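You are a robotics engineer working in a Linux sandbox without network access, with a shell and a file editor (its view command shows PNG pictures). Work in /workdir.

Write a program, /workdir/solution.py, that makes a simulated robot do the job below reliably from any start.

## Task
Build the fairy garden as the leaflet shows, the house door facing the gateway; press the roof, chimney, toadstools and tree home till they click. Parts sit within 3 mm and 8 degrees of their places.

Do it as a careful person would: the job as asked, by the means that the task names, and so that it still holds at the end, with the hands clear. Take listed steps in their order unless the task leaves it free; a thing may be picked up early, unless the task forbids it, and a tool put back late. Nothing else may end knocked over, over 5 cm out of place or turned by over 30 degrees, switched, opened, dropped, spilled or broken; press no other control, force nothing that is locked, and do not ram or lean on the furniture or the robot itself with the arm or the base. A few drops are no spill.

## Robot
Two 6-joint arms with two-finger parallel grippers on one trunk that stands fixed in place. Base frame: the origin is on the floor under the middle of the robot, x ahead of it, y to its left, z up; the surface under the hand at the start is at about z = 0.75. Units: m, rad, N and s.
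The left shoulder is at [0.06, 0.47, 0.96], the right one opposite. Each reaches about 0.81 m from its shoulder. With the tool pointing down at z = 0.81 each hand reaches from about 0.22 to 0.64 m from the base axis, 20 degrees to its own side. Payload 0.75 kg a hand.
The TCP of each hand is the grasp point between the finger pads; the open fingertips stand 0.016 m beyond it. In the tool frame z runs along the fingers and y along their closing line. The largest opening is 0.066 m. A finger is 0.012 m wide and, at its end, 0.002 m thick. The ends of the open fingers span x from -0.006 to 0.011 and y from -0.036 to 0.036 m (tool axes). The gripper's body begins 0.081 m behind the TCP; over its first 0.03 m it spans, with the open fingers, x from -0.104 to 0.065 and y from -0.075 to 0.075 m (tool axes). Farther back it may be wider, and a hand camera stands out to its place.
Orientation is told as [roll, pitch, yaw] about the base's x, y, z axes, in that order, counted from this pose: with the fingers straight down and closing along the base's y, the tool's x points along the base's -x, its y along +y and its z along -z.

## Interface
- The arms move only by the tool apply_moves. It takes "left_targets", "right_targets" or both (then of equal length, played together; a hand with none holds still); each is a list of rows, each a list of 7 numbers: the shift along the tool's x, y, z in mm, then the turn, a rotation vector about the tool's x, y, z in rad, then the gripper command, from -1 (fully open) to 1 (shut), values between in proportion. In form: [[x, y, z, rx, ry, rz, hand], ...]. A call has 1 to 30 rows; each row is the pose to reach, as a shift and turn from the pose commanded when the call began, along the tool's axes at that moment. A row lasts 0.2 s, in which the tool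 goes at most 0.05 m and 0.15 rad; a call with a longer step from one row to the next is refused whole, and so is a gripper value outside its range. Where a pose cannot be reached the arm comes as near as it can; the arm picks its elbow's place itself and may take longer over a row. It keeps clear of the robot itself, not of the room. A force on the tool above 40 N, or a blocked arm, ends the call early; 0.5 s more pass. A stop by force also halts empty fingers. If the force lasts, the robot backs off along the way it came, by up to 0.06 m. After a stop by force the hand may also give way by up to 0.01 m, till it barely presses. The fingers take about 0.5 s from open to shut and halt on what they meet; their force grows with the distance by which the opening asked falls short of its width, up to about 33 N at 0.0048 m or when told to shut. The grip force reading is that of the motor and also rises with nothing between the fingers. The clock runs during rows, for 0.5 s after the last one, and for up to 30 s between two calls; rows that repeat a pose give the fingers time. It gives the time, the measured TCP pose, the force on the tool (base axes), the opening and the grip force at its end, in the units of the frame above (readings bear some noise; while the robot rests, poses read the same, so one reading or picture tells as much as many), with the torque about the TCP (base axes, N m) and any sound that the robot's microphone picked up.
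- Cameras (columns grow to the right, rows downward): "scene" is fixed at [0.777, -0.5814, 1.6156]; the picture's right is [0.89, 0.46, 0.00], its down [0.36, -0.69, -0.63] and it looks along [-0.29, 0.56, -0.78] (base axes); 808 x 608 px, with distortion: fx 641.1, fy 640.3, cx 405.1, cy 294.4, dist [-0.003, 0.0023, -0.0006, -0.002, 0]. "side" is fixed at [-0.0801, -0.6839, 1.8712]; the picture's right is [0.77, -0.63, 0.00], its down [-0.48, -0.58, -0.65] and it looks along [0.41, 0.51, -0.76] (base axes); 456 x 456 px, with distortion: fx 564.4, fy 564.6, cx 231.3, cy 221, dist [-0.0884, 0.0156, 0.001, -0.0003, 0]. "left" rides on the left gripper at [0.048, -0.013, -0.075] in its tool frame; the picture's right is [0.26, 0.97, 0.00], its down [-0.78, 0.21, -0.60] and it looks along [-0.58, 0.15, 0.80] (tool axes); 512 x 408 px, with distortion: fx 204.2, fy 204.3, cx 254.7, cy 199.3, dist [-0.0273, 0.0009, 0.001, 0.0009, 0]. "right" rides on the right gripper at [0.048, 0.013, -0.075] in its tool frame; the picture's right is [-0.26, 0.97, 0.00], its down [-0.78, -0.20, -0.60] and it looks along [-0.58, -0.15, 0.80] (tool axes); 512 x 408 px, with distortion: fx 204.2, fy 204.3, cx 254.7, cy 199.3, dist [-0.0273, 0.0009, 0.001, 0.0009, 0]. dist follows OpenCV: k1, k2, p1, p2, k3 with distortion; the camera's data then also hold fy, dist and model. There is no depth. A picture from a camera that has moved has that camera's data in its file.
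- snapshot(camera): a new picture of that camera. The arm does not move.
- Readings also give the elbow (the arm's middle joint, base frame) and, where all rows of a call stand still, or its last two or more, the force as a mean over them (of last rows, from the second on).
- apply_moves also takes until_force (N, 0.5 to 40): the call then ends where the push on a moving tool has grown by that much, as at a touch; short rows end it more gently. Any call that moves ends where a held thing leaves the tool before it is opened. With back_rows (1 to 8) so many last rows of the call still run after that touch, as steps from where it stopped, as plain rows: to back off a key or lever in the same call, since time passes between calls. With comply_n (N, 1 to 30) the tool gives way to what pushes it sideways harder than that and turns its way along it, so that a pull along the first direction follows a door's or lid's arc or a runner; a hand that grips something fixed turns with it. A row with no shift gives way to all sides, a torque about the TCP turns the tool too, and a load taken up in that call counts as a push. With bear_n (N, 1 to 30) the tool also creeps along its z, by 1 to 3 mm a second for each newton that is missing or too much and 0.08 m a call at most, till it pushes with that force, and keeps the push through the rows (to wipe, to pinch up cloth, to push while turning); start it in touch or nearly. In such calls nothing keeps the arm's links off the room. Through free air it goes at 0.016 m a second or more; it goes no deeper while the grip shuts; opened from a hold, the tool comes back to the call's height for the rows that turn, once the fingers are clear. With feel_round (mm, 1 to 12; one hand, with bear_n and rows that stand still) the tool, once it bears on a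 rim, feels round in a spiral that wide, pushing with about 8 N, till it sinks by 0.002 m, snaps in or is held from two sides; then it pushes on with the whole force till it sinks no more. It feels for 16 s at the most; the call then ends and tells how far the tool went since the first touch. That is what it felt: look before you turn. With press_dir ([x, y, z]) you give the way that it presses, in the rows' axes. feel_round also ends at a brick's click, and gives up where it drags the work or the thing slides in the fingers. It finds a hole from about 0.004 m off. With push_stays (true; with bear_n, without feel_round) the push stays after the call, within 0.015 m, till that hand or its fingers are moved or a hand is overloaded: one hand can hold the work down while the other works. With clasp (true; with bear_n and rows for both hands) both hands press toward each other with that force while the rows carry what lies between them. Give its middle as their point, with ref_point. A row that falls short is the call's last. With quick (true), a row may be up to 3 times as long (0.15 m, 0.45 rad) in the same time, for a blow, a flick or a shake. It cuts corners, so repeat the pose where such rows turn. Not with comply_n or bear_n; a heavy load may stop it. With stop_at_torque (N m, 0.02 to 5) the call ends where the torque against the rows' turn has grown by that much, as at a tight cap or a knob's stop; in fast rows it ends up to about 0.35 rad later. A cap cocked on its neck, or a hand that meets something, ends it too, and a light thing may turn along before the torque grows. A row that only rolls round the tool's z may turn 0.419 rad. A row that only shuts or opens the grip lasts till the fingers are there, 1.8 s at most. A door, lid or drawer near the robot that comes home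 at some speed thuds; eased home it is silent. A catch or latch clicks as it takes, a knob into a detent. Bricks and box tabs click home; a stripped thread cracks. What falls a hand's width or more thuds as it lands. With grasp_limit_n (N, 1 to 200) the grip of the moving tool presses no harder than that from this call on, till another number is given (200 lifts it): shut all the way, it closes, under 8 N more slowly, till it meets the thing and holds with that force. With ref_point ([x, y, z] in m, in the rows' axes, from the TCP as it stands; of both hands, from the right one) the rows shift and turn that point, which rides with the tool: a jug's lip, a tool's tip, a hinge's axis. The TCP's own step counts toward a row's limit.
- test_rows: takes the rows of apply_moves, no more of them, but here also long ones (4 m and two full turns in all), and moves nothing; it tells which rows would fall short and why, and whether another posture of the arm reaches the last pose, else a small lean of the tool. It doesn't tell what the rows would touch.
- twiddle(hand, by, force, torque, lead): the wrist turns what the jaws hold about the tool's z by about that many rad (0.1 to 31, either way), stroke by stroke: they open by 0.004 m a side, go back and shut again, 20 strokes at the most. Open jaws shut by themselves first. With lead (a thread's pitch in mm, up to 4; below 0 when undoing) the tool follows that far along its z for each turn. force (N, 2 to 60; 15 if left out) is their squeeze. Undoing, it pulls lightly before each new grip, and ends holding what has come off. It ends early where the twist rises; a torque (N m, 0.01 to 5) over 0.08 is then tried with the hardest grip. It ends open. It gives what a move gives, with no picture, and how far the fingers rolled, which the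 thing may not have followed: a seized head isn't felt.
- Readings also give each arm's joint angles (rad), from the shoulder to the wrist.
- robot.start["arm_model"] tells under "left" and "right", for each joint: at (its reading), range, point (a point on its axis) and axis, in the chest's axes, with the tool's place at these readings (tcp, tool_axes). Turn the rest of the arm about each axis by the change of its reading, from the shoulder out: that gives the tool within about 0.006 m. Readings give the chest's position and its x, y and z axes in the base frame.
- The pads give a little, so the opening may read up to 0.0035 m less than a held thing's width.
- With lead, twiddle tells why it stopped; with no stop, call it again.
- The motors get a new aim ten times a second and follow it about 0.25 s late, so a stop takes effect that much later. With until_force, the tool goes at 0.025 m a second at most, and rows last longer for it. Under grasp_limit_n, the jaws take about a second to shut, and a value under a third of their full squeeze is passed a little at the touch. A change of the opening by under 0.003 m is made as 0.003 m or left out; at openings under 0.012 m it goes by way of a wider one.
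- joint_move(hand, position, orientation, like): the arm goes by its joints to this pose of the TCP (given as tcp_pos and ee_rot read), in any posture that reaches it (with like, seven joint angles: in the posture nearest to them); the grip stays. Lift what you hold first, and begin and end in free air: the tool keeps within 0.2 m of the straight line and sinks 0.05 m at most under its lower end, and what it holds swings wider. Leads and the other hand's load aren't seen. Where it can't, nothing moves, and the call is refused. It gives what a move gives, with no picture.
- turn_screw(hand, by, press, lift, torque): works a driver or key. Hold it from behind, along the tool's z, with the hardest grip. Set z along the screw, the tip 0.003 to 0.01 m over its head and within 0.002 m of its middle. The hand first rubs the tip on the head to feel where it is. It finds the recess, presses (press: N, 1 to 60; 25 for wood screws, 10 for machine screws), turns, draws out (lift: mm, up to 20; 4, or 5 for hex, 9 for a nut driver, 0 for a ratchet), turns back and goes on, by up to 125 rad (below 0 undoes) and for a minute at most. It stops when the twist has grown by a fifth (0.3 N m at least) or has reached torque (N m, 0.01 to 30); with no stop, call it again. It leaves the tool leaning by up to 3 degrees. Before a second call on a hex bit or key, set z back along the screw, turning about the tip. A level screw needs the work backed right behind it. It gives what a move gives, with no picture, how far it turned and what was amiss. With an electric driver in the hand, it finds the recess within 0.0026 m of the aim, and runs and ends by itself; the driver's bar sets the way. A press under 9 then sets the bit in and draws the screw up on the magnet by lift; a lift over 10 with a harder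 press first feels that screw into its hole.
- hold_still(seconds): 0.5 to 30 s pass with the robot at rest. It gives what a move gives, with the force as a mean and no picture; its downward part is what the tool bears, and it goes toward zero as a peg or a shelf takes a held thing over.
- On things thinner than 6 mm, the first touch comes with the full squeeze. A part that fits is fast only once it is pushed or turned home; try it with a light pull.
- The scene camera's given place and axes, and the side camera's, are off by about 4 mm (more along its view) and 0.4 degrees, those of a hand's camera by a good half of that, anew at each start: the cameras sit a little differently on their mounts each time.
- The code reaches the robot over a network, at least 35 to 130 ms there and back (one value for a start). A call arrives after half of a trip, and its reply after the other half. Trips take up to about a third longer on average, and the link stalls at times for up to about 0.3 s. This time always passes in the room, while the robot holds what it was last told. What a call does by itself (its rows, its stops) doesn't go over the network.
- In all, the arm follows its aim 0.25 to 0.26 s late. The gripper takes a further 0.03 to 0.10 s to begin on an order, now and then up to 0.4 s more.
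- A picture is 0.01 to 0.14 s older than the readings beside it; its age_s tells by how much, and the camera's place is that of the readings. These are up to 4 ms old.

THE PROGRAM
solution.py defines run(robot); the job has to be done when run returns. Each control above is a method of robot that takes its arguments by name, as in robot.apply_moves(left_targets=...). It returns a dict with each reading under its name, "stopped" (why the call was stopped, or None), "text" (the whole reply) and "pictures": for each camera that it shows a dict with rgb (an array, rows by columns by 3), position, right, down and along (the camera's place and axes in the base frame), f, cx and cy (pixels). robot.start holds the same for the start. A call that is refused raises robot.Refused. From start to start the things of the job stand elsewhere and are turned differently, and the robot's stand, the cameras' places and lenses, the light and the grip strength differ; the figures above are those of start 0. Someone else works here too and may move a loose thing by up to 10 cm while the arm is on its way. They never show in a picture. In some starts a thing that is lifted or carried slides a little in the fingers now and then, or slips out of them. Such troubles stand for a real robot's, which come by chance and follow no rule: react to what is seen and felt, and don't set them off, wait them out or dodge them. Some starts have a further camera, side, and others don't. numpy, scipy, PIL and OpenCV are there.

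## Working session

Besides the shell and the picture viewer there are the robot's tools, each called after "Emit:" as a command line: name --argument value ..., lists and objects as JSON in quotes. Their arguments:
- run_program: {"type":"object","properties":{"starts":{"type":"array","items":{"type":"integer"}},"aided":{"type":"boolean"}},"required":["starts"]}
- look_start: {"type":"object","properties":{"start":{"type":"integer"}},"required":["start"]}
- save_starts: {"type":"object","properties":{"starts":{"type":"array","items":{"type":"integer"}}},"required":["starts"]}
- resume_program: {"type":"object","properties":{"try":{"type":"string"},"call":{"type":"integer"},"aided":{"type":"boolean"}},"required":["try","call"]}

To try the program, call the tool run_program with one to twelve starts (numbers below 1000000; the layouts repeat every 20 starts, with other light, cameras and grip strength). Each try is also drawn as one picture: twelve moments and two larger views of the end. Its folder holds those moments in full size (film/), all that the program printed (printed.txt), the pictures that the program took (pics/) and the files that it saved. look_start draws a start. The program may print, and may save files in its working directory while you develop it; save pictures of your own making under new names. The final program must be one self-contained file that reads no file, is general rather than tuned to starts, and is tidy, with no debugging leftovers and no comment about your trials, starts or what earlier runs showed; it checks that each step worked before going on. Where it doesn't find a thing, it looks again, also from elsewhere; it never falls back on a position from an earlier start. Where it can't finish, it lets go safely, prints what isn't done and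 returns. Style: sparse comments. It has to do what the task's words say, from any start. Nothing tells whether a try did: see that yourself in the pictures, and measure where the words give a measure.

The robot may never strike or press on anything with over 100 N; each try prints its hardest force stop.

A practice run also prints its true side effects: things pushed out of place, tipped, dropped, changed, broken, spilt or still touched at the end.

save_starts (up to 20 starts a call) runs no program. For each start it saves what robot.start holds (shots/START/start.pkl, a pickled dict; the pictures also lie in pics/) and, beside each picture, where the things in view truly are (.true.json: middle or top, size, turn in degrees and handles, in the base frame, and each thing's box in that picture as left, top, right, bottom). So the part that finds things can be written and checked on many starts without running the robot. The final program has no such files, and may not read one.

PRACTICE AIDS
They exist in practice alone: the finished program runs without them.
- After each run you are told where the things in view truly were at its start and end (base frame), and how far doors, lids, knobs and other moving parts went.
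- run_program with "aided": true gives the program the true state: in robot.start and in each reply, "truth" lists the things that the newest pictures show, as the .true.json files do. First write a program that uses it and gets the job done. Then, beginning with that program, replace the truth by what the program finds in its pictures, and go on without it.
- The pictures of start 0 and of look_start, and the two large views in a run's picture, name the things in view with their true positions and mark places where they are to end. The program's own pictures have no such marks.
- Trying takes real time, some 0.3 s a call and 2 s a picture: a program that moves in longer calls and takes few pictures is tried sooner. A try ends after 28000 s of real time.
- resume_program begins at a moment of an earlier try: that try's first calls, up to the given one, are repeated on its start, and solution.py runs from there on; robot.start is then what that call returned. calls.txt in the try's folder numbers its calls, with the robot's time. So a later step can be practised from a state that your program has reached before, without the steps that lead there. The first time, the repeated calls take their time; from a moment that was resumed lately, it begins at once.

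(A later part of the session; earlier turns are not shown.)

```bash
cd /workdir; cat src/j_build.py
```

```text
# ---------------------------------------------------------------- building

BAY = np.array([0.365, 0.02, TABLE])
SPOTS = box(np.arange(0.27, 0.62, 0.03), np.arange(-0.33, 0.42, 0.03), [TABLE])
EASY = 5.0
SEARCH = level(np.vstack([np.zeros((3, 2)), polygon(1.2, 4), polygon(2.2, 6, phase=0.5)]), 0) * MM


def lane_gap(points, start, end):
    """How near the points come to the level line from start to end."""
    way = (end - start)[:2]
    offsets = (points - start)[:, :2]
    return norm(offsets - np.outer(np.clip(offsets @ way / max(way @ way, 1e-9), 0, 1), way)).min()


class Builder(Scout):
    def __init__(self, robot):
        super().__init__(robot)
        self.moored, self.upset, self.queue = None, False, list(self.arms.values())

    # ------------------------------------------------------------ planning

    def spots(self, part, room, rest):
        """Poses in which the part could be laid down that way, on a few roomy spots."""
        radii = np.maximum(part.shape.radius + np.array([-0.04, -0.025, -0.01, 0.01, 0.03, 0.05]), 0)
        rings = lathe(*product(radii, [0]), sides=16)
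        taken = (room.sunk(SPOTS[:, None] + rings)[..., 2] > 0).reshape(len(SPOTS), len(radii), -1).mean(2)
        cost = taken @ (300, 300, 300, 100, 3, 2) + 3 * norm((SPOTS - BAY) * (1, 0.5, 0)) + norm(SPOTS - part.middle)
        for _ in range(7):
            spot = SPOTS[cost.argmin()]
            if cost.min() < 6:
                yield from yawed(spot, rest, np.pi / 8, part.kind.period(rest) or 0.1)
            cost[norm(SPOTS - spot) < 0.08] = np.inf

    def plan(self, part, goal, reserved=()):
        """The part's next move: to its goal or, if that is awkward, to a spot on the table from where it is easier."""
        kind, room = part.kind, self.room(part)

        def costs(pose):
            return {hand: grasp_costs(hand, kind, pose, room) for hand in HANDS}

        def best(taking, leaving):
            return min((plain_move(hand, kind, taking[hand], leaving[hand]) for hand in HANDS), key=lambda move: move.cost)

        taking = costs(part.pose)
        leaving = {hand: np.where(kind.grasps[2] < 1.5, cost, np.inf) for hand, cost in costs(goal).items()}
        move = best(taking, leaving)
        cost = np.inf if reserved else move.cost
        log("direct", part.name, move.hand, move.cost, *(f"{hand} {taking[hand].min():.1f} {leaving[hand].min():.1f}" for hand in HANDS))  # dev
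        if cost > EASY:
            spots = list(self.spots(part, self.room(part, reserved=reserved), kind.rests[0]))
            if min(each.min() for each in taking.values()) > BLOCKED:
                wedged = min((wedged_move(hand, kind, part.pose, taking[hand], room) for hand in HANDS), key=lambda move: move.cost)
                log("  wedged", wedged.hand, wedged.cost, gap(np.eye(4), wedged.slant) / MM, wedged.width, wedged.opening)  # dev
                if wedged.cost < min(each.min() for each in taking.values()):
                    cost, move, wedged.spots = 0, wedged, spots
            for pose in spots if cost else ():
                there = costs(pose)
                first = best(taking, there)
                total = first.cost + (0 if reserved else 2) + min(best(there, leaving).cost, BLOCKED / 2 if reserved else np.inf)
                if total < cost:
                    cost, move, first.spots = total, first, [pose]
            log("  via", move.hand, cost, move.cost, move.spots and move.spots[0][:3, 3] / MM)  # dev
            for hands in (HANDS, HANDS[::-1]) if not reserved else ():
                if taking[hands[0]].min() + leaving[hands[1]].min() + 8 < cost:
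                    passing = passing_move(hands, kind, taking[hands[0]], leaving[hands[1]], room)
                    log("  passing", hands[0], passing.cost, passing.meeting and passing.meeting[0][:3, 3] / MM)  # dev
                    if passing.cost + 7 < cost:
                        cost, move = passing.cost + 7, passing
        if reserved and not move.spots and move.cost < BLOCKED:
            raise Mishap(f"there is no room to lay the {part.name} down")
        return move

    def take(self, part, goal, reserved=()):
        """Finds the part, frees it if need be and picks it up; lays it down again if that is the plan."""
        if part.seat is None:
            self.search(part)
        for rakes_left in (4, 3, 2, 1, 0):
            if part.base is None and not self.study(part):
                raise Mishap(f"the {part.name} isn't where it was")
            move = self.plan(part, goal, reserved)
            if move.cost < BLOCKED or part.base or not rakes_left or not self.rake(part):
                break
        if move.cost > BLOCKED + 8 or reserved and not move.spots:
            raise Mishap(f"the {part.name} can't be gripped")
        self.pick(part, move)
        if move.spots:
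            self.put(part, move.spots)
        elif move.meeting:
            self.hand_over(part, *move.meeting)

    # ------------------------------------------------------------ taking and leaving

    def hover(self, arm, tool, width):
        """Goes to a pose short of the tool's, with the fingers as wide as there is room for."""
        room, best = self.room(), (np.inf, None, None)
        self.tried.append(tool)
        for back, up, opening in product((BACK, 0.06), (0, 0.015, 0.035), (OPEN, (OPEN + width) / 2, width)):
            pose = shifted(backed(tool, back), up * Z)
            near = np.clip(room.sunk(place(pose, skin(opening)))[:, 2].max() + 10, 0, None)
            cost = strain(solve(arm.hand, pose)) + 0.3 * near + 30 * (back + up + OPEN - opening)
            best = min(best, (cost, pose, opening), key=lambda option: option[0])
        if best[1] is None:
            raise Mishap("out of reach")
        if not self.held(self.other(arm)):
            self.park(self.other(arm))
        arm.open(best[2])
        self.travel(arm, solve(arm.hand, best[1]))

    def reach(self, arm, tool, opening):
        arm.fingers(opening)
        arm.go(backed(tool, 0.03), step=0.012, ease=(1,))
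        arm.go(backed(tool, 0.012), step=0.009, learn=1)
        arm.approach(np.eye(4), tool, tool[:3, 2])

    def aim(self, arm, part, grasp, opening):
        """Hovers short of the grasp, corrects the arm by a look at the part and gives the part's pose."""
        self.hover(arm, part.pose @ grasp, opening)
        view = self.look(arm)
        fit = self.refit(part, [view], (4, 4, 3), np.multiply(self.freedom(part), 0.6))
        if fit.score < 0.45:
            if part.base is self.rack:
                if part.missed:
                    part.lose()
                self.lost = part.missed = not part.missed
            raise Mishap(f"the {part.name} has moved")
        seen = place(fit.pose, part.shape.middle)[0]
        shift, sight = part.middle - seen, seen - view.eye
        # the apparent size tells the height less well than the arm does, save for a roof that may stand on its block
        trusted = shift[2] if part.kind is ROOF else np.clip(shift[2] / 2, -2.5 * MM, 2.5 * MM)
        arm.correct(frame(pos=shift - (shift[2] - trusted) * sight / sight[2]))
        log("  aim", fit.score, shift / MM)  # dev
        return shifted(fit.pose, shift)

    def rake(self, part):
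        """Draws a part away from what it lies against with the shut fingertips, if they get at it."""
        cost, hand, tool, way = raking(part.shape, part.pose, self.room(part))
        log("rake", hand, cost, way, (place(tool, np.array([PAD, 0, TIP]))[0] - part.middle) / MM)  # dev
        if cost > BLOCKED + 8:
            return False
        arm, grasp = self.arms[hand], inverse(part.pose) @ tool
        self.reach(arm, self.aim(arm, part, grasp, 0) @ grasp, 0)
        arm.go(shifted(arm.pose, 0.02 * way), step=0.003, learn=0)
        arm.go(shifted(arm.pose, 0.03 * Z), step=0.01)
        part.settle(shifted(part.pose, 0.012 * way))
        return True

    def grip(self, part, move, pose):
        """Shuts the fingers on the part, which is at this pose."""
        arm, tool = self.arms[move.hand], pose @ move.grasp
        flat = part.corners[:, 2].max() < TABLE + 0.009
        self.reach(arm, shifted(tool @ move.slant, -1.5 * MM * flat * Z), move.opening)
        arm.close_in(move.width)
        off = gap(np.eye(4), inverse(tool) @ arm.pose)
        arm.fingers(0)
        log("pick", part.name, arm.hand, "tilt", np.degrees(np.arccos(-tool[2, 2])), "off", off / MM, "width", arm.width / MM, move.width / MM)  # dev
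        if abs(arm.width + 1.2 * MM - move.width) > 3.5 * MM:
            self.let_go(arm, move.opening)
            raise Mishap(f"the {part.name} isn't between the fingers")
        part.base, part.askew, part.awry = arm, False, False
        part.seat = part.gripped = inverse(move.grasp @ twisted(np.eye(4), off * (1, 0, 1, 0, 1, 0)))

    def pick(self, part, move):
        arm, support = self.arms[move.hand], part.base
        self.grip(part, move, self.aim(arm, part, move.grasp @ move.slant, move.opening))
        taken = arm.pose
        arm.go(shifted(taken, 0.025 * Z), step=0.01)
        if support and not self.stays(support, arm):
            arm.go(taken, step=0.008)
            part.settle(support.pose @ RACKED[part.name], support)
            self.let_go(arm, move.opening)
            self.lost = True
            raise Mishap(f"the {part.name} sticks in the rack")

    def hand_over(self, part, pose, move):
        giver, taker = part.base, self.arms[move.hand]
        self.travel(giver, solve(giver.hand, pose @ inverse(part.seat)))
        self.measure_grip(part, [self.look(giver)])
        if norm(gap(pose, part.pose)[3:]) > 0.25:
            raise Mishap(f"the {part.name} has turned in the fingers")
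        self.hover(taker, part.pose @ move.grasp, move.opening)
        fit = self.refit(part, [self.look(taker)], (4, 4, 4), (2, 2, 2))
        log("  meet", fit.score, fit.count, gap(part.pose, fit.pose) / MM)  # dev
        if fit.score < 0.45:
            raise Mishap(f"the {part.name} has slipped in the fingers")
        self.grip(part, move, fit.pose)
        self.let_go(giver, opening_for(giver.width + 2 * MM))
        self.park(giver)

    def stays(self, support, arm):
        fit = self.refit(support, [self.look(arm)], (4, 4, 1.5), (0.3, 0.3, 1))
        log("  stays", fit.score, fit.count, fit.surprise, gap(support.pose, fit.pose) / MM)  # dev
        return fit.score > 0.35 or fit.count < 60

    def let_go(self, arm, opening):
        arm.relax()
        arm.fingers(opening)
        arm.go(backed(arm.pose, BACK), step=0.012)

    def berth(self, part, poses, turns=None):
        """The pose among these, or their like, in which the held part is best left; and the cost of that."""
        poses = np.reshape(poses, (-1, 1, 4, 4)) @ part.kind.turns[:turns if part.kind.even else 1]
        tools = shifted(poses, 2 * MM * Z) @ inverse(part.seat)
        costs = tool_costs(part.base.hand, tools, opening_for(part.base.width), self.room())
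        return poses.reshape(-1, 4, 4)[costs.argmin()], costs.min()

    def put(self, part, spots=None):
        """Lays the held part down in one of these poses, else wherever there is room, else just as it hangs."""
        arm, room = part.base, self.room()
        hanging = resting(part.shape, DOWN @ part.seat[:3, :3])
        for poses in (spots or [], *(list(self.spots(part, room, rest)) for rest in (part.kind.rests[0], hanging))):
            pose, cost = self.berth(part, poses) if poses else (None, np.inf)
            if cost < BLOCKED + 8:
                break
        if cost == np.inf:
            raise Mishap(f"there is no room to lay the {part.name} down")
        self.park(self.other(arm))
        self.travel(arm, solve(arm.hand, shifted(pose, 0.025 * Z) @ inverse(part.seat)))
        arm.go(shifted(pose, 0.008 * Z) @ inverse(part.seat), step=0.01, learn=1)
        arm.approach(part.seat, shifted(pose, -0.003 * Z))
        log("put", part.name, gap(pose, part.pose) / MM, arm.force)  # dev
        part.settle(grounded(part.shape, part.pose))
        self.let_go(arm, opening_for(arm.width + 2 * MM))

    # ------------------------------------------------------------ the saucer

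    def mind_saucer(self):
        """Sees to it that the saucer is known and stands where both hands reach all of it."""
        for _ in range(4):
            if self.lost:
                self.empty_hands()
                self.survey()
            elif self.astray:
                self.circle_saucer()
            if self.moored is not None and norm((self.saucer.middle - self.moored)[:2]) < 0.025:
                return
            self.empty_hands()
            self.fetch_saucer()
        raise Mishap("the saucer can't be brought within reach")

    def fetch_saucer(self):
        """Pulls the saucer by its rim toward the bay, if that is worth it, after clearing its way."""
        start, best = self.saucer.pose[:3, 3], (np.inf, None, None)
        around = [thing for thing in self.known(self.saucer) if thing.base is None]
        outlines = [np.vstack([np.linspace(hull, np.roll(hull, 1, 0), 8).reshape(-1, 3) for hull in
                               [thing.corners[ConvexHull(thing.corners[:, :2]).vertices]]]) for thing in around]
        for spot in [start, *(BAY + shifts(0.075, 0.015) + 0.07 * X)]:
            blocking = [thing for thing, outline in zip(around, outlines)
                        if lane_gap(outline, start, spot) < min(0.146, lane_gap(outline, start, start) - 0.002)]
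            cost = (norm((spot - BAY) / 0.03) ** 2 + 3 * (spot is not start)
                    + sum(50 if thing.kind in (None, BLOCK) else 1.5 for thing in blocking))
            best = min(best, (cost, spot, blocking), key=lambda option: option[0])
        _, spot, blocking = best
        log("bay", start / MM, spot / MM, best[0], [thing.name for thing in blocking])  # dev
        if spot is not start:
            end = shifted(self.saucer.pose, spot - start)
            lane = [np.vstack([centre + lathe((0.145, 0.03)) for centre in (start, spot)])]
            for part in blocking:
                self.take(part, end @ frame(pos=0.03 * Z), lane)
            self.drag(end)
        self.moored, self.astray = spot, True

    def drag(self, end):
        start = self.saucer.pose
        way, (side, tilt) = unit(end[:3, 3] - start[:3, 3]), np.array(list(product((1, -1), np.arange(-0.6, 0.65, 0.1)))).T
        grasps = (inverse(start) @ pointing(start[:3, 3] + 0.1234 * way + 0.0325 * Z, heading(way) + side * np.pi / 2, tilt)
                  @ frame(pos=(-PAD, 0, 0.002 - TIP)))
        tools, room = np.array([start @ grasps, end @ grasps]), self.room(self.saucer)
        costs = np.array([tool_costs(hand, tools, 0.022, room).sum(0) + 1.5 * tilt ** 2 for hand in HANDS])
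        if costs.min() == np.inf:
            raise Mishap("the saucer is out of reach")
        hand, best = np.unravel_index(costs.argmin(), costs.shape)
        arm, grasp = self.arms[HANDS[hand]], grasps[best]
        self.hover(arm, start @ grasp, 0.022)
        self.locate(arm)
        self.reach(arm, start @ grasp, 0.022)
        arm.close_in(0.006)
        arm.fingers(0)
        log("rim", arm.hand, costs.min(), arm.width / MM, gap(start @ grasp, arm.pose) / MM)  # dev
        try:
            for _ in range(2 if 2 * MM < arm.width < 10 * MM else 0):
                pull = np.clip(norm(gap(arm.pose, end @ grasp)[:2]) / MM, 0, 10)
                arm.go(end @ grasp, step=0.015, learn=0, forces=np.outer((0.5, 1), pull * way))
                log("  dragged", gap(end @ grasp, arm.pose) / MM, arm.force, arm.width / MM)  # dev
                if norm(gap(end @ grasp, arm.pose)[:2]) < 0.015:
                    break
        finally:
            self.saucer.settle(shifted(start, gap(start @ grasp, arm.pose)[:3] * (1, 1, 0)))
            self.astray = True
            self.let_go(arm, 0.022)

    # ------------------------------------------------------------ fitting a part

    def measure_grip(self, part, views):
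        """Finds how the part sits in the fingers; gives its doubt that is left, and whether it has turned."""
        arm, part.seat = part.base, part.gripped
        axes, slack, turned = arm.pose[:3, :3], ((2, 0.7, 2), (0.7, 1.2 if part.kind.steady else 3, 0.7)), False
        if part.kind is HOUSE:
            angle = self.door_turn(part, part.pose, views) or 0
            if abs(angle) > 0.08:
                part.gripped, turned = part.seat @ frame(about(Z, angle)), True
            part.seat, up = part.gripped, part.pose[:3, 2]
            axes, slack = np.c_[np.cross(axes[:, 1], up), axes[:, 1], up], (slack[0], (0.7, 1.2, 3))
        fit = self.refit(part, views[:1], *slack, axes)
        turned |= bool((fit.score < 0.65 or fit.surprise > 4) and self.regain(part, views))
        if part.kind in STALKS and part.ends < 0.3 and self.tell_ends(part, views):
            part.gripped, turned = part.seat, True
        return part.doubt(*slack, axes), turned

    def sight(self, part, base, seat, cameras):
        """Measures where the held part is, and gives the true pose of its seat on the base."""
        arm, goal, views = part.base, base.pose @ seat, self.locate(*cameras)
        doubt, turned = self.measure_grip(part, views)
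        found = self.triangulate(views, {part: doubt})
        pose, score = found[part]
        log("  in hand", round(score, 2), gap(part.pose, pose) @ np.kron(np.eye(2), arm.pose[:3, :3]) / MM, gap(base.pose, found[base][0])[:3] / MM)  # dev
        part.awry = score < (0.62 if part.kind.upright else 0.45)
        if part.awry:
            raise Mishap(f"the {part.name} has slipped in the fingers")
        part.settle(pose, arm)
        if np.any(np.abs(gap(part.gripped, part.seat)) > np.repeat((3.5 * MM, 0.07), 3)):
            part.gripped = part.seat
        if turned and (norm(gap(part.pose, goal)[3:]) > 0.3 or self.berth(part, goal, 1)[1] > BLOCKED + 10):
            raise Mishap(f"the {part.name} has turned in the fingers")
        return found[base][0] @ seat

    def enter(self, part, base, seat, depth, cameras):
        """Tries gently for the hole, a little farther aside after each miss; gives how far the part is from home."""
        arm = part.base
        goal = self.sight(part, base, seat, cameras)
        for aside in SEARCH:
            def over(height):
                return shifted(goal, aside + (depth + height * MM) * Z)

            for height in (22, 14):
                arm.go(over(height) @ inverse(part.seat), step=0.006, learn=1)
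            arm.approach(part.seat, over(7))
            goal = self.sight(part, base, seat, cameras)
            off = gap(over(7), part.pose)
            if norm(off[:2]) > 3.5 * MM or norm(off[3:]) > 0.05 or off[2] < -4 * MM:
                log("  again", off / MM)  # dev
                continue
            arm.approach(part.seat, over(1))
            log("  at", aside[:2] / MM, gap(over(0), part.pose) / MM, report(self, part))  # dev
            for steer in (0.4, 0, 0):
                arm.creep(part.seat, over(0), -Z, STEP, steer)
            left = gap(goal, part.pose)[2]
            log("  in", gap(goal, part.pose) / MM, arm.force)  # dev
            if left < depth - 3 * MM or arm.clicks > 0:
                return left
            arm.go(shifted(arm.pose, 0.012 * Z), step=0.006)
        part.awry = True
        raise Mishap(f"the {part.name} doesn't go in")

    def insert(self, part, base, seat, depth):
        arm, watcher = part.base, self.other(part.base)
        goal, cost = self.berth(part, base.pose @ seat)
        if part.awry or cost > BLOCKED + 8:
            return self.put(part)
        seat, entry = inverse(base.pose) @ goal, shifted(goal, depth * Z)
        self.park(watcher)
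        self.travel(arm, solve(arm.hand, shifted(entry, 0.018 * Z) @ inverse(part.seat)))
        points = place(entry, lathe((0.008, 0.003), (0.008, 0.012), (0.02, 0.003), sides=6))
        bearing = heading(points.mean(0) - arm.camera(arm.q)[:3, 3])
        cameras = [arm, watcher][:1 + self.vantage(watcher, points, 0.15, crosswise(bearing), [part, base])]
        arm.clicks = 0
        left = self.enter(part, base, seat, depth, cameras)
        part.settle(base.pose @ seat, base)
        part.checked, part.pressed = False, 0
        self.push(arm, part, range(8, 28, 3) if part.clicks else [4], max(left, 0) + 3 * MM, opening_for(arm.width + 2 * MM))
        self.check(part, cameras)

    def push(self, arm, part, forces, most, opening):
        """Presses the part down, lets go, and notes whether it has clicked."""
        try:
            with suppress(Slip):
                arm.press(forces, most)
            self.let_go(arm, opening)
        finally:
            part.clicked = arm.clicks > 0

    def inspect(self, part, views):
        """The fitted part's true pose, and how well it shows there."""
        pose, score = self.triangulate(views, {part: part.doubt((1, 1, 2), (1.5, 1.5, 3))})[part]
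        if part.kind is HOUSE:
            angle = self.door_turn(part, pose, views)
            pose, score = (pose, 0) if angle is None else (pose @ frame(about(Z, angle * (abs(angle) > 0.08))), score)
        log("  left", part.clicked, round(score, 2), gap(part.pose, pose) / MM, report(self, part))  # dev
        return pose, score

    def sits(self, part, views):
        """Whether the views show the part in its place, and its pose in them."""
        proud = 2.5 * MM if part.pressed > 1 and not part.clicked else 8 * MM
        limits = (3.5 * MM, proud, 0.15, np.inf) if part.clicks else (2.5 * MM, 2.5 * MM, 0.09, 0.05 if part.kind is HOUSE else 0.1)
        pose, score = self.inspect(part, views)
        shift, turning = place(pose, part.shape.middle)[0] - part.middle, gap(part.pose, pose)[3:]
        errors = norm(shift[:2]), shift[2], norm(turning[:2]), abs(turning[2]) * (not part.kind.round)
        return score > 0.55 and np.all(np.less(errors, limits)), pose

    def watch(self, points, distance, bearing, without):
        """Brings the cameras to two sides of the points; gives the arms that got there."""
        cameras = []
        for arm in self.arms.values():
            dislike = crosswise(bearing) if cameras else sloping(0.75, bearing)
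            cameras += [arm] * self.vantage(arm, points, distance, dislike, without)
        return cameras

    def check(self, part, cameras=()):
        """Makes sure that the part sits in its place, by more looks if need be; if not, it counts as loose again."""
        for aside in (0, -0.6, 0.7):
            if aside or not cameras:
                cameras = self.watch(part.corners[::3], 0.15, heading(part.middle - SHOULDER["left"]) + aside, [part])
            part.checked, pose = self.sits(part, self.locate(*cameras))
            if part.checked:
                return
        if not any(thing.base is part for thing in self.things):
            part.settle(pose)
            part.clicked, part.askew = False, True
        elif part.kind is HOUSE:
            self.twist(self.named["roof"], gap(pose, part.pose)[5])
        raise Mishap(f"the {part.name} doesn't sit right")

    def twist(self, roof, angle):
        """Turns the house in its socket by the roof."""
        room, slanting = self.room(roof), 30 * (1 + ROOF.grasps[0][..., 2, 2])
        move = min((plain_move(hand, ROOF, grasp_costs(hand, ROOF, roof.pose, room), slanting) for hand in HANDS),
                   key=lambda move: move.cost)
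        log("twist", np.degrees(angle), move.hand, move.cost)  # dev
        if abs(angle) > 0.04 and move.cost < BLOCKED and roof.home:
            arm = self.arms[move.hand]
            self.hover(arm, roof.pose @ move.grasp, move.opening)
            self.locate(arm)
            self.reach(arm, roof.pose @ move.grasp, move.opening)
            arm.close_in(move.width)
            arm.fingers(0)
            arm.go(roof.pose @ frame(about(Z, angle)) @ inverse(roof.pose) @ arm.pose, learn=0)
            self.let_go(arm, move.opening)

    def press_home(self, part):
        """Presses on the part's top with both fingertips."""
        corners, room = part.shape.corners, self.room(part)
        top = place(part.pose, corners[norm(corners[:, :2]) > 2.8 * MM, 2].max() * Z)[0]
        tools = pointing(top, *np.array(list(product(np.arange(24) * np.pi / 12, (-0.2, 0, 0.2)))).T) @ frame(pos=(-PAD, 0, -TIP))
        costs = np.array([tool_costs(hand, tools, 0.012, room) + 20 * (1 + tools[:, 2, 2]) for hand in HANDS])
        if costs.min() > BLOCKED:
            raise Mishap(f"the {part.name} can't be pressed")
        hand, best = np.unravel_index(costs.argmin(), costs.shape)
        arm = self.arms[HANDS[hand]]
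        self.hover(arm, tools[best], 0.007)
        seen = place(self.inspect(part, self.locate(arm))[0] @ inverse(part.pose), top)[0]
        self.reach(arm, shifted(tools[best], seen - top - MM * Z), 0.007)
        arm.clicks, part.checked, part.pressed = 0, False, part.pressed + 1
        self.push(arm, part, range(8, 29, 4), 8 * MM, 0.007)
        self.check(part, [arm])

    def install(self, part, base, seat, depth):
        for _ in range(7):
            self.mind_saucer()
            if isinstance(part.base, Arm):
                self.insert(part, base, seat, depth)
            elif part.base is not base:
                self.empty_hands()
                self.take(part, base.pose @ seat)
            elif not part.checked:
                self.check(part)
            elif not part.home:
                self.press_home(part)
            else:
                return
        raise Mishap(f"the {part.name} can't be brought home")

    def review(self):
        """Looks the whole garden over; a part that doesn't show in its place has to be checked again."""
        self.empty_hands()
        self.mind_saucer()
        capped = [thing.base for thing in self.things if thing.checked and thing.base.kind in STALKS]
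        doubted = [thing for thing in self.things if thing.checked and thing not in capped]
        for aside in (0.5, -0.5, 0):
            if doubted:
                bearing = heading(self.saucer.middle - SHOULDER["left"]) + aside
                views = self.locate(*self.watch(np.array([part.middle for part in doubted]), 0.2, bearing, doubted))
                doubted = [part for part in doubted if not self.sits(part, views)[0]]
        log("doubted", [part.name for part in doubted])  # dev
        for part in doubted:
            part.checked = False

    def empty_hands(self):
        for arm in self.arms.values():
            for part in self.held(arm):
                self.put(part)

    def recover(self):
        """Brings both hands clear after a mishap; they take turns at going first, as one may be in the other's way."""
        self.queue.reverse()
        for arm in self.queue:
            arm.relax()
            for part in self.held(arm) if arm.width < 2 * MM else ():
                part.lose()
            if norm(arm.joints - PARKED[arm.hand]) > 0.2:
                if not self.held(arm):
                    arm.fingers(opening_for(arm.width))
                with suppress(Short):
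                    arm.follow(arm.between(arm.joints, raised(arm.hand, arm.joints, 0.03), 0.4))
        for arm in self.queue:
            self.park(arm)

    def persist(self, tries, action, *arguments):
        for _ in range(tries):
            try:
                if self.upset:
                    self.recover()
                self.upset = False
                action(*arguments)
                return True
            except (Mishap, ValueError, cv2.error) as mishap:
                log("MISHAP", mishap if isinstance(mishap, Mishap) else "ERROR " + traceback.format_exc())  # dev
                self.upset = True
                self.lost |= "force" in str(mishap) or "blocked" in str(mishap)
        return False

    def begin(self):
        for arm in self.arms.values():
            arm.swing(forward(arm.hand, PARKED[arm.hand]))

    def undone(self):
        return [name for name, *_ in STEPS if not self.named[name].home]

    def build(self):
        for attempt in range(3 * self.persist(5, self.mind_saucer)):
            for name, _, base, seat, depth, _ in STEPS:
                if name in self.undone() and base not in self.undone():
                    checkpoint(self, name)  # dev
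                    self.persist(4, self.install, self.named[name], self.named[base], seat, depth * MM)
            if attempt < 2:
                checkpoint(self, "review")  # dev
                self.persist(3, self.review)
            if not self.undone():
                return

    def end(self):
        self.persist(3, self.empty_hands)
        for arm in self.arms.values():
            self.persist(3, self.park, arm)


def run(robot):
    cv2.setNumThreads(1)
    builder = Builder(robot)
    try:
        builder.persist(3, builder.begin)
        builder.build()
    finally:
        builder.end()
    undone = builder.undone()
    print("Not done: " + ", ".join(undone) if undone else "The garden is built.")
```

```bash
cd /workdir; du -sh runs/038_start159/* | sort -h | tail -8; ls runs/038_start159 | head -50; cat dev/job.py dev/rp.py dev/t11.py dev/full.py; cat dev/ed.py
```

```text
67M	runs/038_start159/state_644.pkl
67M	runs/038_start159/state_694.pkl
67M	runs/038_start159/state_733.pkl
67M	runs/038_start159/state_829.pkl
67M	runs/038_start159/state_883.pkl
67M	runs/038_start159/state_922.pkl
67M	runs/038_start159/state_960.pkl
67M	runs/038_start159/state_998.pkl
calls.txt
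dev.txt
extra.pkl
film
film.png
fits.pkl
log.pkl
pics
printed.txt
solution.py
state_1006.pkl
state_1049.pkl
state_222.pkl
state_273.pkl
state_325.pkl
state_364.pkl
state_406.pkl
state_447.pkl
state_515.pkl
state_564.pkl
state_607.pkl
state_644.pkl
state_694.pkl
state_733.pkl
state_829.pkl
state_883.pkl
state_922.pkl
state_960.pkl
state_998.pkl
from rec import *
import src,traceback,copy,resource
G={'n':0,'fits':[],'views':{},'R':None,'f':None}
def fmt(a):
    if isinstance(a,np.ndarray): return '['+' '.join(f'{v:.1f}' for v in a.ravel())+']'
    return f'{a:.2f}' if isinstance(a,(float,np.floating)) else str(a).replace('np.float64','').replace('np.float32','')
def log(*a):
    R=G['R']
    print(f"{R.base+len(R.log):4d} p{G['n']:<3d}" if R else '',*map(fmt,a),file=G['f'] or sys.stdout,flush=True)
def looked(view): G['n']+=1; view.number=G['n']
def fitted(thing,views,start,fit):
    G['fits'].append((thing.name,[(getattr(v,'number',0),v.pose.copy()) for v in views],start.copy(),fit.pose,fit.score,fit.count,fit.surprise))
def report(B,part):
    R=G['R']
    if not R or not R.truth: return ''
    s=[t for t in R.truth if t['name']=='garden saucer']; c=[t for t in R.truth if t['name']==TRUE.get(part.name,'fence panel' if 'fence' in part.name else None)]
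    if not s or not c: return ''
    mine=place(inverse(B.saucer.pose),part.middle)[0]; S=tpose(s[0])
    t=min(c,key=lambda t:norm(place(inverse(S),np.array(t['centre']))[0]-mine))
    return f"| true-est {fmt((place(inverse(S),np.array(t['centre']))[0]-mine)*1000)} yaw {(t['yaw']-s[0]['yaw']+180)%360-180:.0f} tilt {t['tilt']} z {(t['foot_top_z'][0]-TABLE)*1000:.1f}"
class P(pickle.Pickler):
    def persistent_id(s,o):
        if o is G['R']: return 'R'
        return NAMES.get(id(o))
class U(pickle.Unpickler):
    def persistent_load(s,k): return G['R'] if k=='R' else eval(k,vars(src))
NAMES={}
for k,v in vars(src).items():
    if isinstance(v,(Kind,Shape)): NAMES[id(v)]=k
    if isinstance(v,Kind): NAMES[id(v.shape)]=k+'.shape'
def checkpoint(B,name):
    R=G['R']; n=R.base+len(R.log); log('=====',name,'clock',R.last.get('clock'),'cpu',round(time.process_time())); P(open(f'state_{n}.pkl','wb')).dump(B)
def restore(run,n):
    B=U(open(f'/workdir/runs/{run}/state_{n}.pkl','rb')).load()
    for k,v in dict(lost=False,upset=False,moored=B.saucer.middle).items(): B.__dict__.setdefault(k,v)
    B.__dict__.setdefault('overview',[]); B.__dict__.setdefault('tried',[])
    for t in B.things:
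        for k,v in dict(askew=False,awry=False,ends=0.0,pressed=0,last=None,missed=False,checked=t.name in B.__dict__.get('done',()),clicks=any(s[0]==t.name and s[-1] for s in STEPS)).items(): t.__dict__.setdefault(k,v)
    for a in B.arms.values(): a.__dict__.setdefault('clicks',0)
    for v in B.overview: v.__dict__.setdefault('blind',np.zeros(v.image.shape[:2],bool))
    return B
for k in ('log','looked','fitted','report','checkpoint'): setattr(src,k,globals()[k])
class Rec2(Rec):
    def __getattr__(s,name):
        def call(**k):
            if name!='snapshot' and s.last.get('clock',0)>G.get('cap',2100): raise TimeoutError('cap')
            r=getattr(s.r,name)(**k)
            if 'clock' in r: s.last=strip(r)
            s.learn(r); s.log.append(dict(name=name,k=k,r=strip(r)))
            if r.get('stopped'): log('STOP',r['stopped'])
            for key in r:
                if key not in s.keys and not any(w in key for w in ('truth','joints allow','taken','mean force','stopped in','stops so far')): log('   #',key,r[key])
            return r
        return call
def judge(T):
    """differences of the true end state from the plan"""
    if not T: return ''
    S=tpose([t for t in T if t['name']=='garden saucer'][0]); yaw=np.degrees(heading(S[:3,0])); bad=[]; P={'saucer':np.eye(4)}
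    H=[.779,.779,.779,.798,.837,.861,.799,.79,.83,.811,.79,.817,.79,.79,.79,.808]
    for (n,k,b,seat,*_),h in zip(STEPS,H):
        P[n]=P[b]@seat; c=[t for t in T if t['name']==TRUE.get(n,'fence panel' if 'fence' in n else None)]
        if not c: bad.append(n+'?') if n!='tree' else 0; continue
        d=lambda t:place(inverse(S),np.array(t['centre']))[0][:2]-P[n][:2,3]
        t=min(c,key=lambda t:norm(d(t))); dy=(t['yaw']-yaw+180)%360-180
        if norm(d(t))>(0.0065 if 'three' in n else 0.003) or abs(t['centre'][2]-h)>0.0015 or t['tilt']>4 or n=='house' and not -7<=dy<=7.5 or n=='gateway' and abs(dy)>8: bad.append(f"{n} {(d(t)/MM).round()} dz {(t['centre'][2]-h)/MM:.0f} tilt {t['tilt']} yaw {dy:.0f}")
    return 'OK' if not bad else 'BAD '+'; '.join(bad)
def main(robot,body,resume=None):
    cv2.setNumThreads(1); R=G['R']=Rec2(robot); G['f']=open('dev.txt','w')
    try:
        if resume:
            R.base=resume[1]; B=restore(*resume)
            for a in B.arms.values(): a.note(robot.start)
        else: B=Builder(R)
        body(B)
    except Exception: log('CRASH',traceback.format_exc()); print(traceback.format_exc()[-300:])
    finally:
        try: R.snapshot(camera='scene'); log('JUDGE',judge(R.truth),'| undone',B.undone())
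        except Exception: log('nojudge',traceback.format_exc()[-200:])
        log('END clock',R.last.get('clock'),'cpu',round(time.process_time()),'MB',resource.getrusage(0).ru_maxrss//1024); R.dump(); pickle.dump(G['fits'],open('fits.pkl','wb'))
# offline replay from a checkpoint with the recorded replies: rp(run,n) -> Builder
from job import *
class Replay:
    class Refused(Exception): pass
    def __init__(s,run,n):
        s.start,s.all=load(run); s.run=run; s.base=n; s.log=[]; s.truth=None; s.last=s.start
        s.names=[x for x in pics(run) if x[:3]!='000']; s.k=sum(c['name']=='snapshot' for c in s.all[:n]); G['n']=s.k; s.stop=None
    def __getattr__(s,name):
        def call(**k):
            i=s.base+len(s.log); c=s.all[i]
            if c['name']!=name or i==s.stop: raise StopIteration(f'diverged at {i}: {name} vs {c["name"]}')
            s.log.append(c); r=dict(c['r']); s.truth=r.get('truth') or s.truth
            if name=='snapshot': r['pictures']={k['camera']:picture(s.run,s.names[s.k])}; s.k+=1
            return r
        return call
def rp(run,n,stop=None):
    R=G['R']=Replay(run,n); R.stop=stop; src.checkpoint=lambda *a:None
    return restore(run,n) if n else Builder(R)
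# replay a run from a checkpoint, printing where each Mishap is raised
from rp import *
import traceback
run,n,stop=sys.argv[1],int(sys.argv[2]),int(sys.argv[3])
B=rp(run,n,stop)
old=Mishap.__init__
def init(s,*a):
    print('RAISE',a,[f'{f.name}:{f.lineno}' for f in traceback.extract_stack()[-7:-1]]); Exception.__init__(s,*a)
Mishap.__init__=init
try:
    if n==0: B.begin(); B.build()
    else:
        B.moored=B.moored; name=[l for l in open(f'/workdir/runs/{run}/dev.txt') if l.startswith(f'{n:4d} ') and '=====' in l][-1].split('===== ')[1].split(' clock')[0]
        k=[s[0] for s in STEPS].index(name) if name!='review' else None
        if k is None: B.persist(3,B.review)
        else:
            for name,_,base,seat,depth,_ in STEPS[k:]:
                if name in B.undone() and base not in B.undone(): B.persist(4,B.install,B.named[name],B.named[base],seat,depth*MM)
except StopIteration as e: print(e)
import os; os.environ['OMP_NUM_THREADS']=os.environ['OPENBLAS_NUM_THREADS']='1'
import sys; sys.path.insert(0,'/workdir/dev')
from job import *
def run(robot): main(robot,lambda B:(B.begin(),B.build(),B.end()))
def sub(f,a,b,n=1):
    f='/workdir/src/'+[g for g in __import__('os').listdir('/workdir/src') if g[0]==f][0] if len(f)==1 else f
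    s=open(f).read(); assert s.count(a)==n,(f,a,s.count(a)); open(f,'w').write(s.replace(a,b))
def between(f,a,b,new):
    import os
    f='/workdir/src/'+[g for g in os.listdir('/workdir/src') if g[0]==f][0]
    s=open(f).read(); assert s.count(a)==1,(a,s.count(a)); i=s.index(a); j=s.index(b,i) if b else len(s); open(f,'w').write(s[:i]+new+s[j:])
```

```bash
cd /workdir; cat src/c_view.py src/h_job.py
```

```text
# ---------------------------------------------------------------- pictures

def camera_pose(picture):
    left, _, right = np.linalg.svd(np.column_stack([picture["right"], picture["down"], picture["along"]]))
    return frame(left @ right, picture["position"])


def screened(eye, points, screens):
    """Which points one of the placed shapes hides from the eye."""
    hidden, sight = np.zeros(len(points), bool), unit(points - eye)
    for shape, pose in screens:
        near = norm(np.cross(place(pose, shape.middle)[0] - eye, sight)) < shape.radius + 0.002
        if near.any():
            local = place(inverse(pose), np.vstack([points[near], eye]))
            hidden[near] |= shape.crossed(local[:-1], local[-1] - local[:-1], near=0.02, far=0.9, margin=0.0008)
    return hidden


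class Group:
    """Placed shapes that move as one; the first counts most."""

    def __init__(self, members):
        self.members, self.detail = members, members[0][0].detail

    def outline(self, eye, step, most):
        found = []
        for k, (shape, pose) in enumerate(self.members):
            points, along, out, *flags = shape.outline(place(inverse(pose), eye)[0], step, most // 20 if k else most)
            points = place(pose, points)
            shown = ~screened(eye, points, self.members[:k] + self.members[k + 1:])
            found.append([a[shown] for a in (points, along @ pose[:3, :3].T, out @ pose[:3, :3].T, *flags)])
        return [np.concatenate(column) for column in zip(*found)]


class View:
    """A picture, the pose of its camera and the things that may hide others in it."""

    def __init__(self, picture, pose, screens=()):
        self.image = picture["rgb"].astype(np.float32)
        self.focal = np.array([picture["f"], picture.get("fy", picture["f"])])
        self.centre = np.array([picture["cx"], picture["cy"]])
        self.dist = np.array(picture.get("dist", np.zeros(5)), float)
        self.pose, self.screens = pose, list(screens)
        self.blind = np.zeros(self.image.shape[:2], bool)

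    @property
    def eye(self):
        return self.pose[:3, 3]

    def move(self, pose, riding=0):
        """Sets the camera's pose; so many of the screens ride with it."""
        self.screens[:riding] = [(shape, pose @ inverse(self.pose) @ spot) for shape, spot in self.screens[:riding]]
        self.pose = pose

    def project(self, points):
        local = (points - self.eye) @ self.pose[:3, :3]
        depth = np.maximum(local[..., 2], 1e-4)
        x, y = np.clip(local[..., 0] / depth, -2, 2), np.clip(local[..., 1] / depth, -2, 2)
        k1, k2, p1, p2, k3 = self.dist
        r = np.minimum(x * x + y * y, 3)
        gain = 1 + r * (k1 + r * (k2 + r * k3))
        return self.centre + self.focal * np.stack([x * gain + 2 * p1 * x * y + p2 * (r + 2 * x * x),
                                                    y * gain + 2 * p2 * x * y + p1 * (r + 2 * y * y)], -1)

    def inside(self, pixels, border=3):
        framed = np.all((pixels > border) & (pixels < np.array(self.image.shape[1::-1]) - 1 - border), -1)
        return framed & ~self.read(self.blind, pixels)

    def outline(self, shape, pose, others, most):
        """Pixels on the shape's visible edges, their normals, their motion under a twist, kinds and silhouette flags."""
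        points, along, out, kind, outer = shape.outline(place(inverse(pose), self.eye)[0], 2 / self.focal[0], most)
        points = place(pose, points)
        pixels = self.project(points)
        slopes = (self.project(points[:, None] + np.eye(3) * 1e-5) - pixels[:, None]) / 1e-5
        normals = unit(np.einsum("ni,nij->nj", along @ pose[:3, :3].T, slopes))[:, ::-1] * (1, -1)
        normals *= np.where(np.einsum("ni,nij,nj->n", out @ pose[:3, :3].T, slopes, normals) < 0, -1, 1)[:, None]
        slopes = slopes.transpose(0, 2, 1)
        flow = np.concatenate([slopes, np.cross((points - pose[:3, 3])[:, None], slopes)], 2)
        keep = self.inside(pixels)
        keep[keep] = ~screened(self.eye, points[keep], [*self.screens, *others])
        return [a[keep] for a in (pixels, normals, flow, kind, outer)]

    def sample(self, pixels, image=None):
        pixels = pixels.astype(np.float32)
        return cv2.remap(self.image if image is None else image, pixels[..., 0], pixels[..., 1], cv2.INTER_CUBIC,
                         borderMode=cv2.BORDER_REPLICATE)

    @cached_property
    def ridges(self):
        """Edge strength times the cosine and sine of twice the edge's direction, blurred a little."""
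        smooth = cv2.GaussianBlur(self.image, (0, 0), 0.8)
        light = cv2.blur(smooth, (5, 5)).mean(2) + 12
        gx, gy = (cv2.Sobel(smooth, -1, *order, scale=0.25) for order in ((1, 0), (0, 1)))
        pair = np.dstack([(gx * gx - gy * gy).sum(2), 2 * (gx * gy).sum(2)])
        return cv2.GaussianBlur(pair / (norm(pair) + (0.2 * light) ** 2)[..., None], (0, 0), 1.0)

    def read(self, image, pixels):
        column, row = (np.clip(pixels[..., k] + 0.5, 0, image.shape[1 - k] - 1).astype(int) for k in range(2))
        return image[row, column]

    def match(self, pixels, normals):
        """How well edges with these normals show at the pixels."""
        double = np.c_[normals[:, 0] ** 2 - normals[:, 1] ** 2, 2 * normals[:, 0] * normals[:, 1]]
        return np.sum(self.read(self.ridges, pixels) * double, (-1, -2)) / max(len(normals), 20)

    def ground(self, pixels, z):
        """The points at this height that the pixels show."""
        matrix = np.array([[self.focal[0], 0, self.centre[0]], [0, self.focal[1], self.centre[1]], [0, 0, 1]])
        flat = cv2.undistortPoints(np.reshape(pixels, (-1, 1, 2)).astype(float), matrix, self.dist)[:, 0]
        rays = np.c_[flat, np.ones(len(flat))] @ self.pose[:3, :3].T
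        return self.eye + rays * (z - self.pose[2, 3]) / np.minimum(rays[:, 2:], -1e-3)

    def edges(self, pixels, normals, kind, reach):
        """Offsets and strengths of the edges that each normal crosses."""
        steps = np.arange(-reach - 1.5, reach + 1.6, 0.5)
        lines = pixels[:, None] + normals[:, None] * steps[:, None]
        side = normals[:, None, ::-1] * (1, -1)
        colour = sum(self.sample(lines + side * k) for k in (-0.8, 0, 0.8)) / 3
        change = colour[:, 4:] + colour[:, 3:-1] - colour[:, 1:-3] - colour[:, :-4]
        wide = cv2.blur(colour, (9, 1))[:, 2:-2] + 12
        size = np.where((kind == DARK)[:, None], change.mean(2),
                        np.where((kind == GREEN)[:, None], change[..., 0] - change[..., 1],
                                 norm(change - 0.5 * wide * (change.sum(2) / wide.sum(2))[..., None])))
        before, middle, after = size[:, :-2], size[:, 1:-1], size[:, 2:]
        peak = (middle > before) & (middle >= after) & (middle > 0)
        offsets = steps[3:-3] + peak * 0.25 * (after - before) / np.maximum(2 * middle - before - after, 1e-6)
        return offsets, peak * middle / wide.mean(2)[:, 1:-1]


class Fit:
    def __init__(self, pose, score, count, info, surprise):
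        self.pose, self.score, self.count, self.info, self.surprise = pose, score, count, info, surprise


def track(shape, start, basis, views, others=(), reach=3.0, guess=None):
    """Fits the shape's edges to the views; the pose stays start + basis @ x, with a unit normal prior on x.

    Blur swells or shrinks a silhouette, so each view adds one such unknown to x."""
    x = np.r_[np.zeros(basis.shape[1]) if guess is None else guess, np.zeros(len(views))]
    basis = np.c_[basis, np.zeros((6, len(views)))]
    for widths in ((reach, reach * 0.7, reach * 0.5), (1.3, 1.0, 0.8), (0.7, 0.7)):
        pose, found = twisted(start, basis @ x), []
        for view, own in zip(views, np.eye(len(x))[-len(views):]):
            pixels, normals, flow, kind, outer = view.outline(shape, pose, others, shape.detail)
            if len(pixels) > 3:
                weight, swell = np.where(outer | (kind != ANY), 1, 0.6), np.outer(0.3 * outer, own)
                found.append([np.einsum("nj,njk->nk", normals, flow), swell, weight, weight * min(1, 5 / len(pixels) ** 0.6),
                              *view.edges(pixels + normals * (swell @ x)[:, None], normals, kind, np.ceil(2 * widths[0]))])
        if not found:
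            return Fit(start, 0.0, 0, np.zeros((6, 6)), 0.0)
        motion, swell, worth, weight, offsets, strength = map(np.concatenate, zip(*found))
        slope, base, rows = motion @ basis + swell, x.copy(), np.arange(len(motion))
        for width in widths:
            miss = offsets - (slope @ (x - base))[:, None]
            pull = strength ** 2 / (strength + 0.1) * np.exp(-0.5 * (miss / width) ** 2)
            best = pull.argmax(1)
            belief = pull[rows, best] / (pull[rows, best] + 0.08)
            trust = weight * belief / max(0.25, 0.25 * width ** 2)
            x += np.linalg.solve(slope.T * trust @ slope + np.eye(len(x)), slope.T @ (trust * miss[rows, best]) - x)
    shared = motion.T * trust @ swell
    info = motion.T * trust @ motion - shared @ np.linalg.solve(swell.T * trust @ swell + np.eye(len(x)), shared.T)
    return Fit(twisted(start, basis @ x), belief @ worth / worth.sum(), len(rows), info, norm(x))


def seek(shape, start, basis, views, others=(), tries=700):
    """Tracks from a start that may be far off, after a random search that narrows down on the best matches."""
    random = np.random.default_rng(0)
    axes, sizes, _ = np.linalg.svd(basis, full_matrices=False)
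    basis, size = (axes * sizes)[:, sizes > 1e-6], np.sum(sizes > 1e-6)
    centre, leaders = np.zeros(size), np.zeros((1, size))
    for width in (1.2, 0.4, 0.15, 0.06):
        trials = leaders[random.integers(len(leaders), size=tries)] + width * random.normal(size=(tries, size))
        score = -0.004 * np.sum(trials ** 2, 1)
        for view in views:
            pixels, normals, flow, _, _ = view.outline(shape, twisted(start, basis @ centre), others, shape.detail // 2)
            score += view.match(pixels + np.moveaxis(flow @ basis @ (trials - centre).T, 2, 0), normals) / len(views)
        leaders = trials[np.argsort(-score)[:12]]
        centre = leaders[0]
    fit = track(shape, start, basis, views, others, guess=centre)
    return fit if fit.score > 0.65 else max(fit, track(shape, start, basis, views, others), key=lambda fit: fit.score)


def firmness(shape, fit, eye):
    """The fit's information, allowing for a shape that is a little off."""
    slack = 0.3 * MM / shape.radius
    middle = fit.pose[:3, :3] @ shape.middle
    doubt = np.c_[spread(0.25 * MM, slack, middle), np.r_[slack * (fit.pose[:3, 3] + middle - eye), 0, 0, 0]]
    return np.linalg.solve(np.eye(6) + fit.info @ doubt @ doubt.T, fit.info)


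def fuse(bases, twists, infos):
    """The x, with a unit normal prior, for which each basis @ x best explains its twist; outliers count for little."""
    trust = np.ones(len(bases))
    for _ in range(6):
        weighed = np.einsum("n,nij,nik->njk", trust, bases, infos)
        x = np.linalg.solve(np.sum(weighed @ bases, 0) + np.eye(bases.shape[2]), np.einsum("njk,nk->j", weighed, twists))
        miss = twists - bases @ x
        trust = 1 / (1 + np.einsum("ni,nij,nj->n", miss, infos, miss) / 9)
    return x


# ---------------------------------------------------------------- both arms among the things

class Thing:
    """Its seat is its pose on its base: another thing, an arm, or None for the room."""

    def __init__(self, name, shape, kind=None, clicks=False):
        self.name, self.shape, self.kind, self.clicks = name, shape, kind, clicks
        self.base = self.seat = self.gripped = self.last = None
        self.clicked = self.checked = self.askew = self.awry = self.missed = False
        self.ends, self.pressed = 0.0, 0

    @property
    def pose(self):
        return self.base.pose @ self.seat if self.base else self.seat

    @property
    def root(self):
        return self.base.root if isinstance(self.base, Thing) else self

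    @property
    def home(self):
        """A part that stays silent under two hard presses and is seen right down had clicked before."""
        return self.checked and (self.clicked or not self.clicks or self.pressed > 1)

    def doubt(self, shift, turning, axes=np.eye(3)):
        """Its twists if it may be so many mm and degrees off."""
        return spread(np.multiply(shift, MM), np.radians(turning), self.pose[:3, :3] @ self.shape.middle, axes)

    def settle(self, pose, base=None):
        self.base, self.seat = base, inverse(base.pose) @ pose if base else pose

    def lose(self):
        if self.root.seat is not None:
            self.last = self.middle
        self.settle(None)

    def reversed(self, pose):
        """The pose with a stalk's two ends swapped."""
        return pose @ frame(about(X, np.pi), 2 * self.shape.pieces[1].mean(0))

    @property
    def middle(self):
        return place(self.pose, self.shape.middle)[0]

    @property
    def corners(self):
        return place(self.pose, self.shape.corners)


def sloping(elevation, azimuth=None):
    """Rates lines of sight by how far they are from this slope and bearing."""
    def dislike(rays):
        aside = 0 if azimuth is None else wrap(heading(rays) - azimuth)
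        return 4 * (np.arcsin(-rays[:, 2]) - elevation) ** 2 + 2 * aside ** 2
    return dislike


def crosswise(bearing):
    """Prefers low lines of sight square to the bearing."""
    return lambda rays: sloping(0.55)(rays) + 4 * np.cos(heading(rays) - bearing) ** 2


class Hands:
    def __init__(self, robot):
        self.robot = robot
        self.arms = {hand: Arm(robot, hand) for hand in HANDS}
        self.things, self.tried = [], []

    def other(self, arm):
        return self.arms[HANDS[arm.hand == "left"]]

    def nearest(self, spot):
        return self.arms[HANDS[int(spot[1] < 0)]]

    def known(self, *without):
        return [thing for thing in self.things if thing.root.seat is not None and thing not in without]

    def others(self, *without):
        return [(thing.shape, thing.pose) for thing in self.known(*without)]

    def room(self, *without, reserved=()):
        return Room([*reserved, *(place(thing.pose, solid) for thing in self.known(*without)
                                  if not isinstance(thing.base, Arm) for solid in thing.shape.solids)], self.tried)

    def held(self, arm):
        return [thing for thing in self.things if thing.base is arm]

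    def load(self, arm):
        return np.vstack([np.zeros((0, 3))] + [place(thing.seat, thing.shape.corners[::2]) for thing in self.held(arm)])

    def neighbour(self, arm):
        other = self.other(arm)
        return cKDTree(bulk(other.hand, other.joints, other.width, self.load(other)))

    def travel(self, arm, goal, most=np.inf):
        """Goes to these joint angles, unless the way there is riskier than most."""
        if not np.all(np.isfinite(goal)):
            raise Mishap("out of reach")
        if norm(goal - arm.joints) > 0.06:
            risk, path = route(arm, goal, self.room(), self.neighbour(arm), self.load(arm))
            log("  risk", arm.hand, risk, len(path), risk > most) if risk > 1 else None  # dev
            if risk > most:
                return False
            arm.bias = np.zeros(6)
            arm.follow(path)
        return True

    def park(self, arm):
        self.travel(arm, PARKED[arm.hand])

    def look(self, arm):
        picture = self.robot.snapshot(camera=arm.hand)["pictures"][arm.hand]
        readings = solve(arm.hand, camera_pose(picture) @ inverse(arm.mount))
        view = View(picture, arm.camera(readings), arm.screens()[:2] + self.other(arm).screens() + [PLATE])
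        view.arm, view.readings = arm, readings
        looked(view)  # dev
        return view

    @staticmethod
    def renew(view):
        """Brings the camera's pose in line with what is now known of its arm."""
        view.move(view.arm.camera(view.readings), riding=2)

    def vantage(self, arm, points, distance, dislike, without=()):
        """Moves the hand's camera to where it sees the points well; dislike rates the lines of sight."""
        azimuth, tilt, lean, away = np.array(list(product(np.arange(24) * np.pi / 12, np.arange(-0.5, 1.1, 0.2),
                                                          (0.15, 0.3, 0.45, 0.7), distance * np.array([1, 1.2, 1.5, 2])))).T
        tools = pointing(np.zeros(3), azimuth, tilt)
        rays = np.einsum("nij,nj->ni", tools[:, :3, :3], np.c_[-np.sin(lean), 0 * lean, np.cos(lean)])
        eyes = points.mean(0) - rays * away[:, None]
        q = solve(arm.hand, shifted(tools, eyes - tools[:, :3, :3] @ arm.mount[:3, 3]))
        cost = (strain(q) + 3 * np.log(away / distance) + dislike(rays) + 2 * np.abs(lean - 0.33)
                + 0.15 * np.nan_to_num(norm(q - arm.joints)))
        order = np.argsort(cost)[:min(600, np.isfinite(cost).sum())]
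        cloud = bulk(arm.hand, q[order], OPEN, every=5)
        clear = ((self.room().sunk(cloud)[..., 2].max(1) < -20)
                 & np.isinf(self.neighbour(arm).query(cloud, distance_upper_bound=0.04)[0].min(1)))
        screens, order = self.others(*without) + self.other(arm).screens() + [PLATE], order[clear][:80]
        cost = cost[order] + [8 * screened(eyes[k], points, screens).mean() for k in order]
        for _ in range(4):
            if np.isfinite(cost).any():
                goal = q[order[cost.argmin()]]
                if not self.held(arm):
                    arm.open(OPEN)
                if self.travel(arm, goal, 30):
                    return True
                cost[norm(q[order] - goal) < 0.6] = np.inf
        return False

    def refit(self, thing, views, shift, turning, axes=np.eye(3), pose=None):
        """Fits a thing that may be so many mm and degrees off."""
        pose = thing.pose if pose is None else pose
        basis = spread(np.multiply(shift, MM), np.radians(turning), pose[:3, :3] @ thing.shape.middle, axes)
        fit = seek(thing.shape, pose, basis, views, self.others(thing))
        fitted(thing, views, pose, fit)  # dev
        return fit
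```

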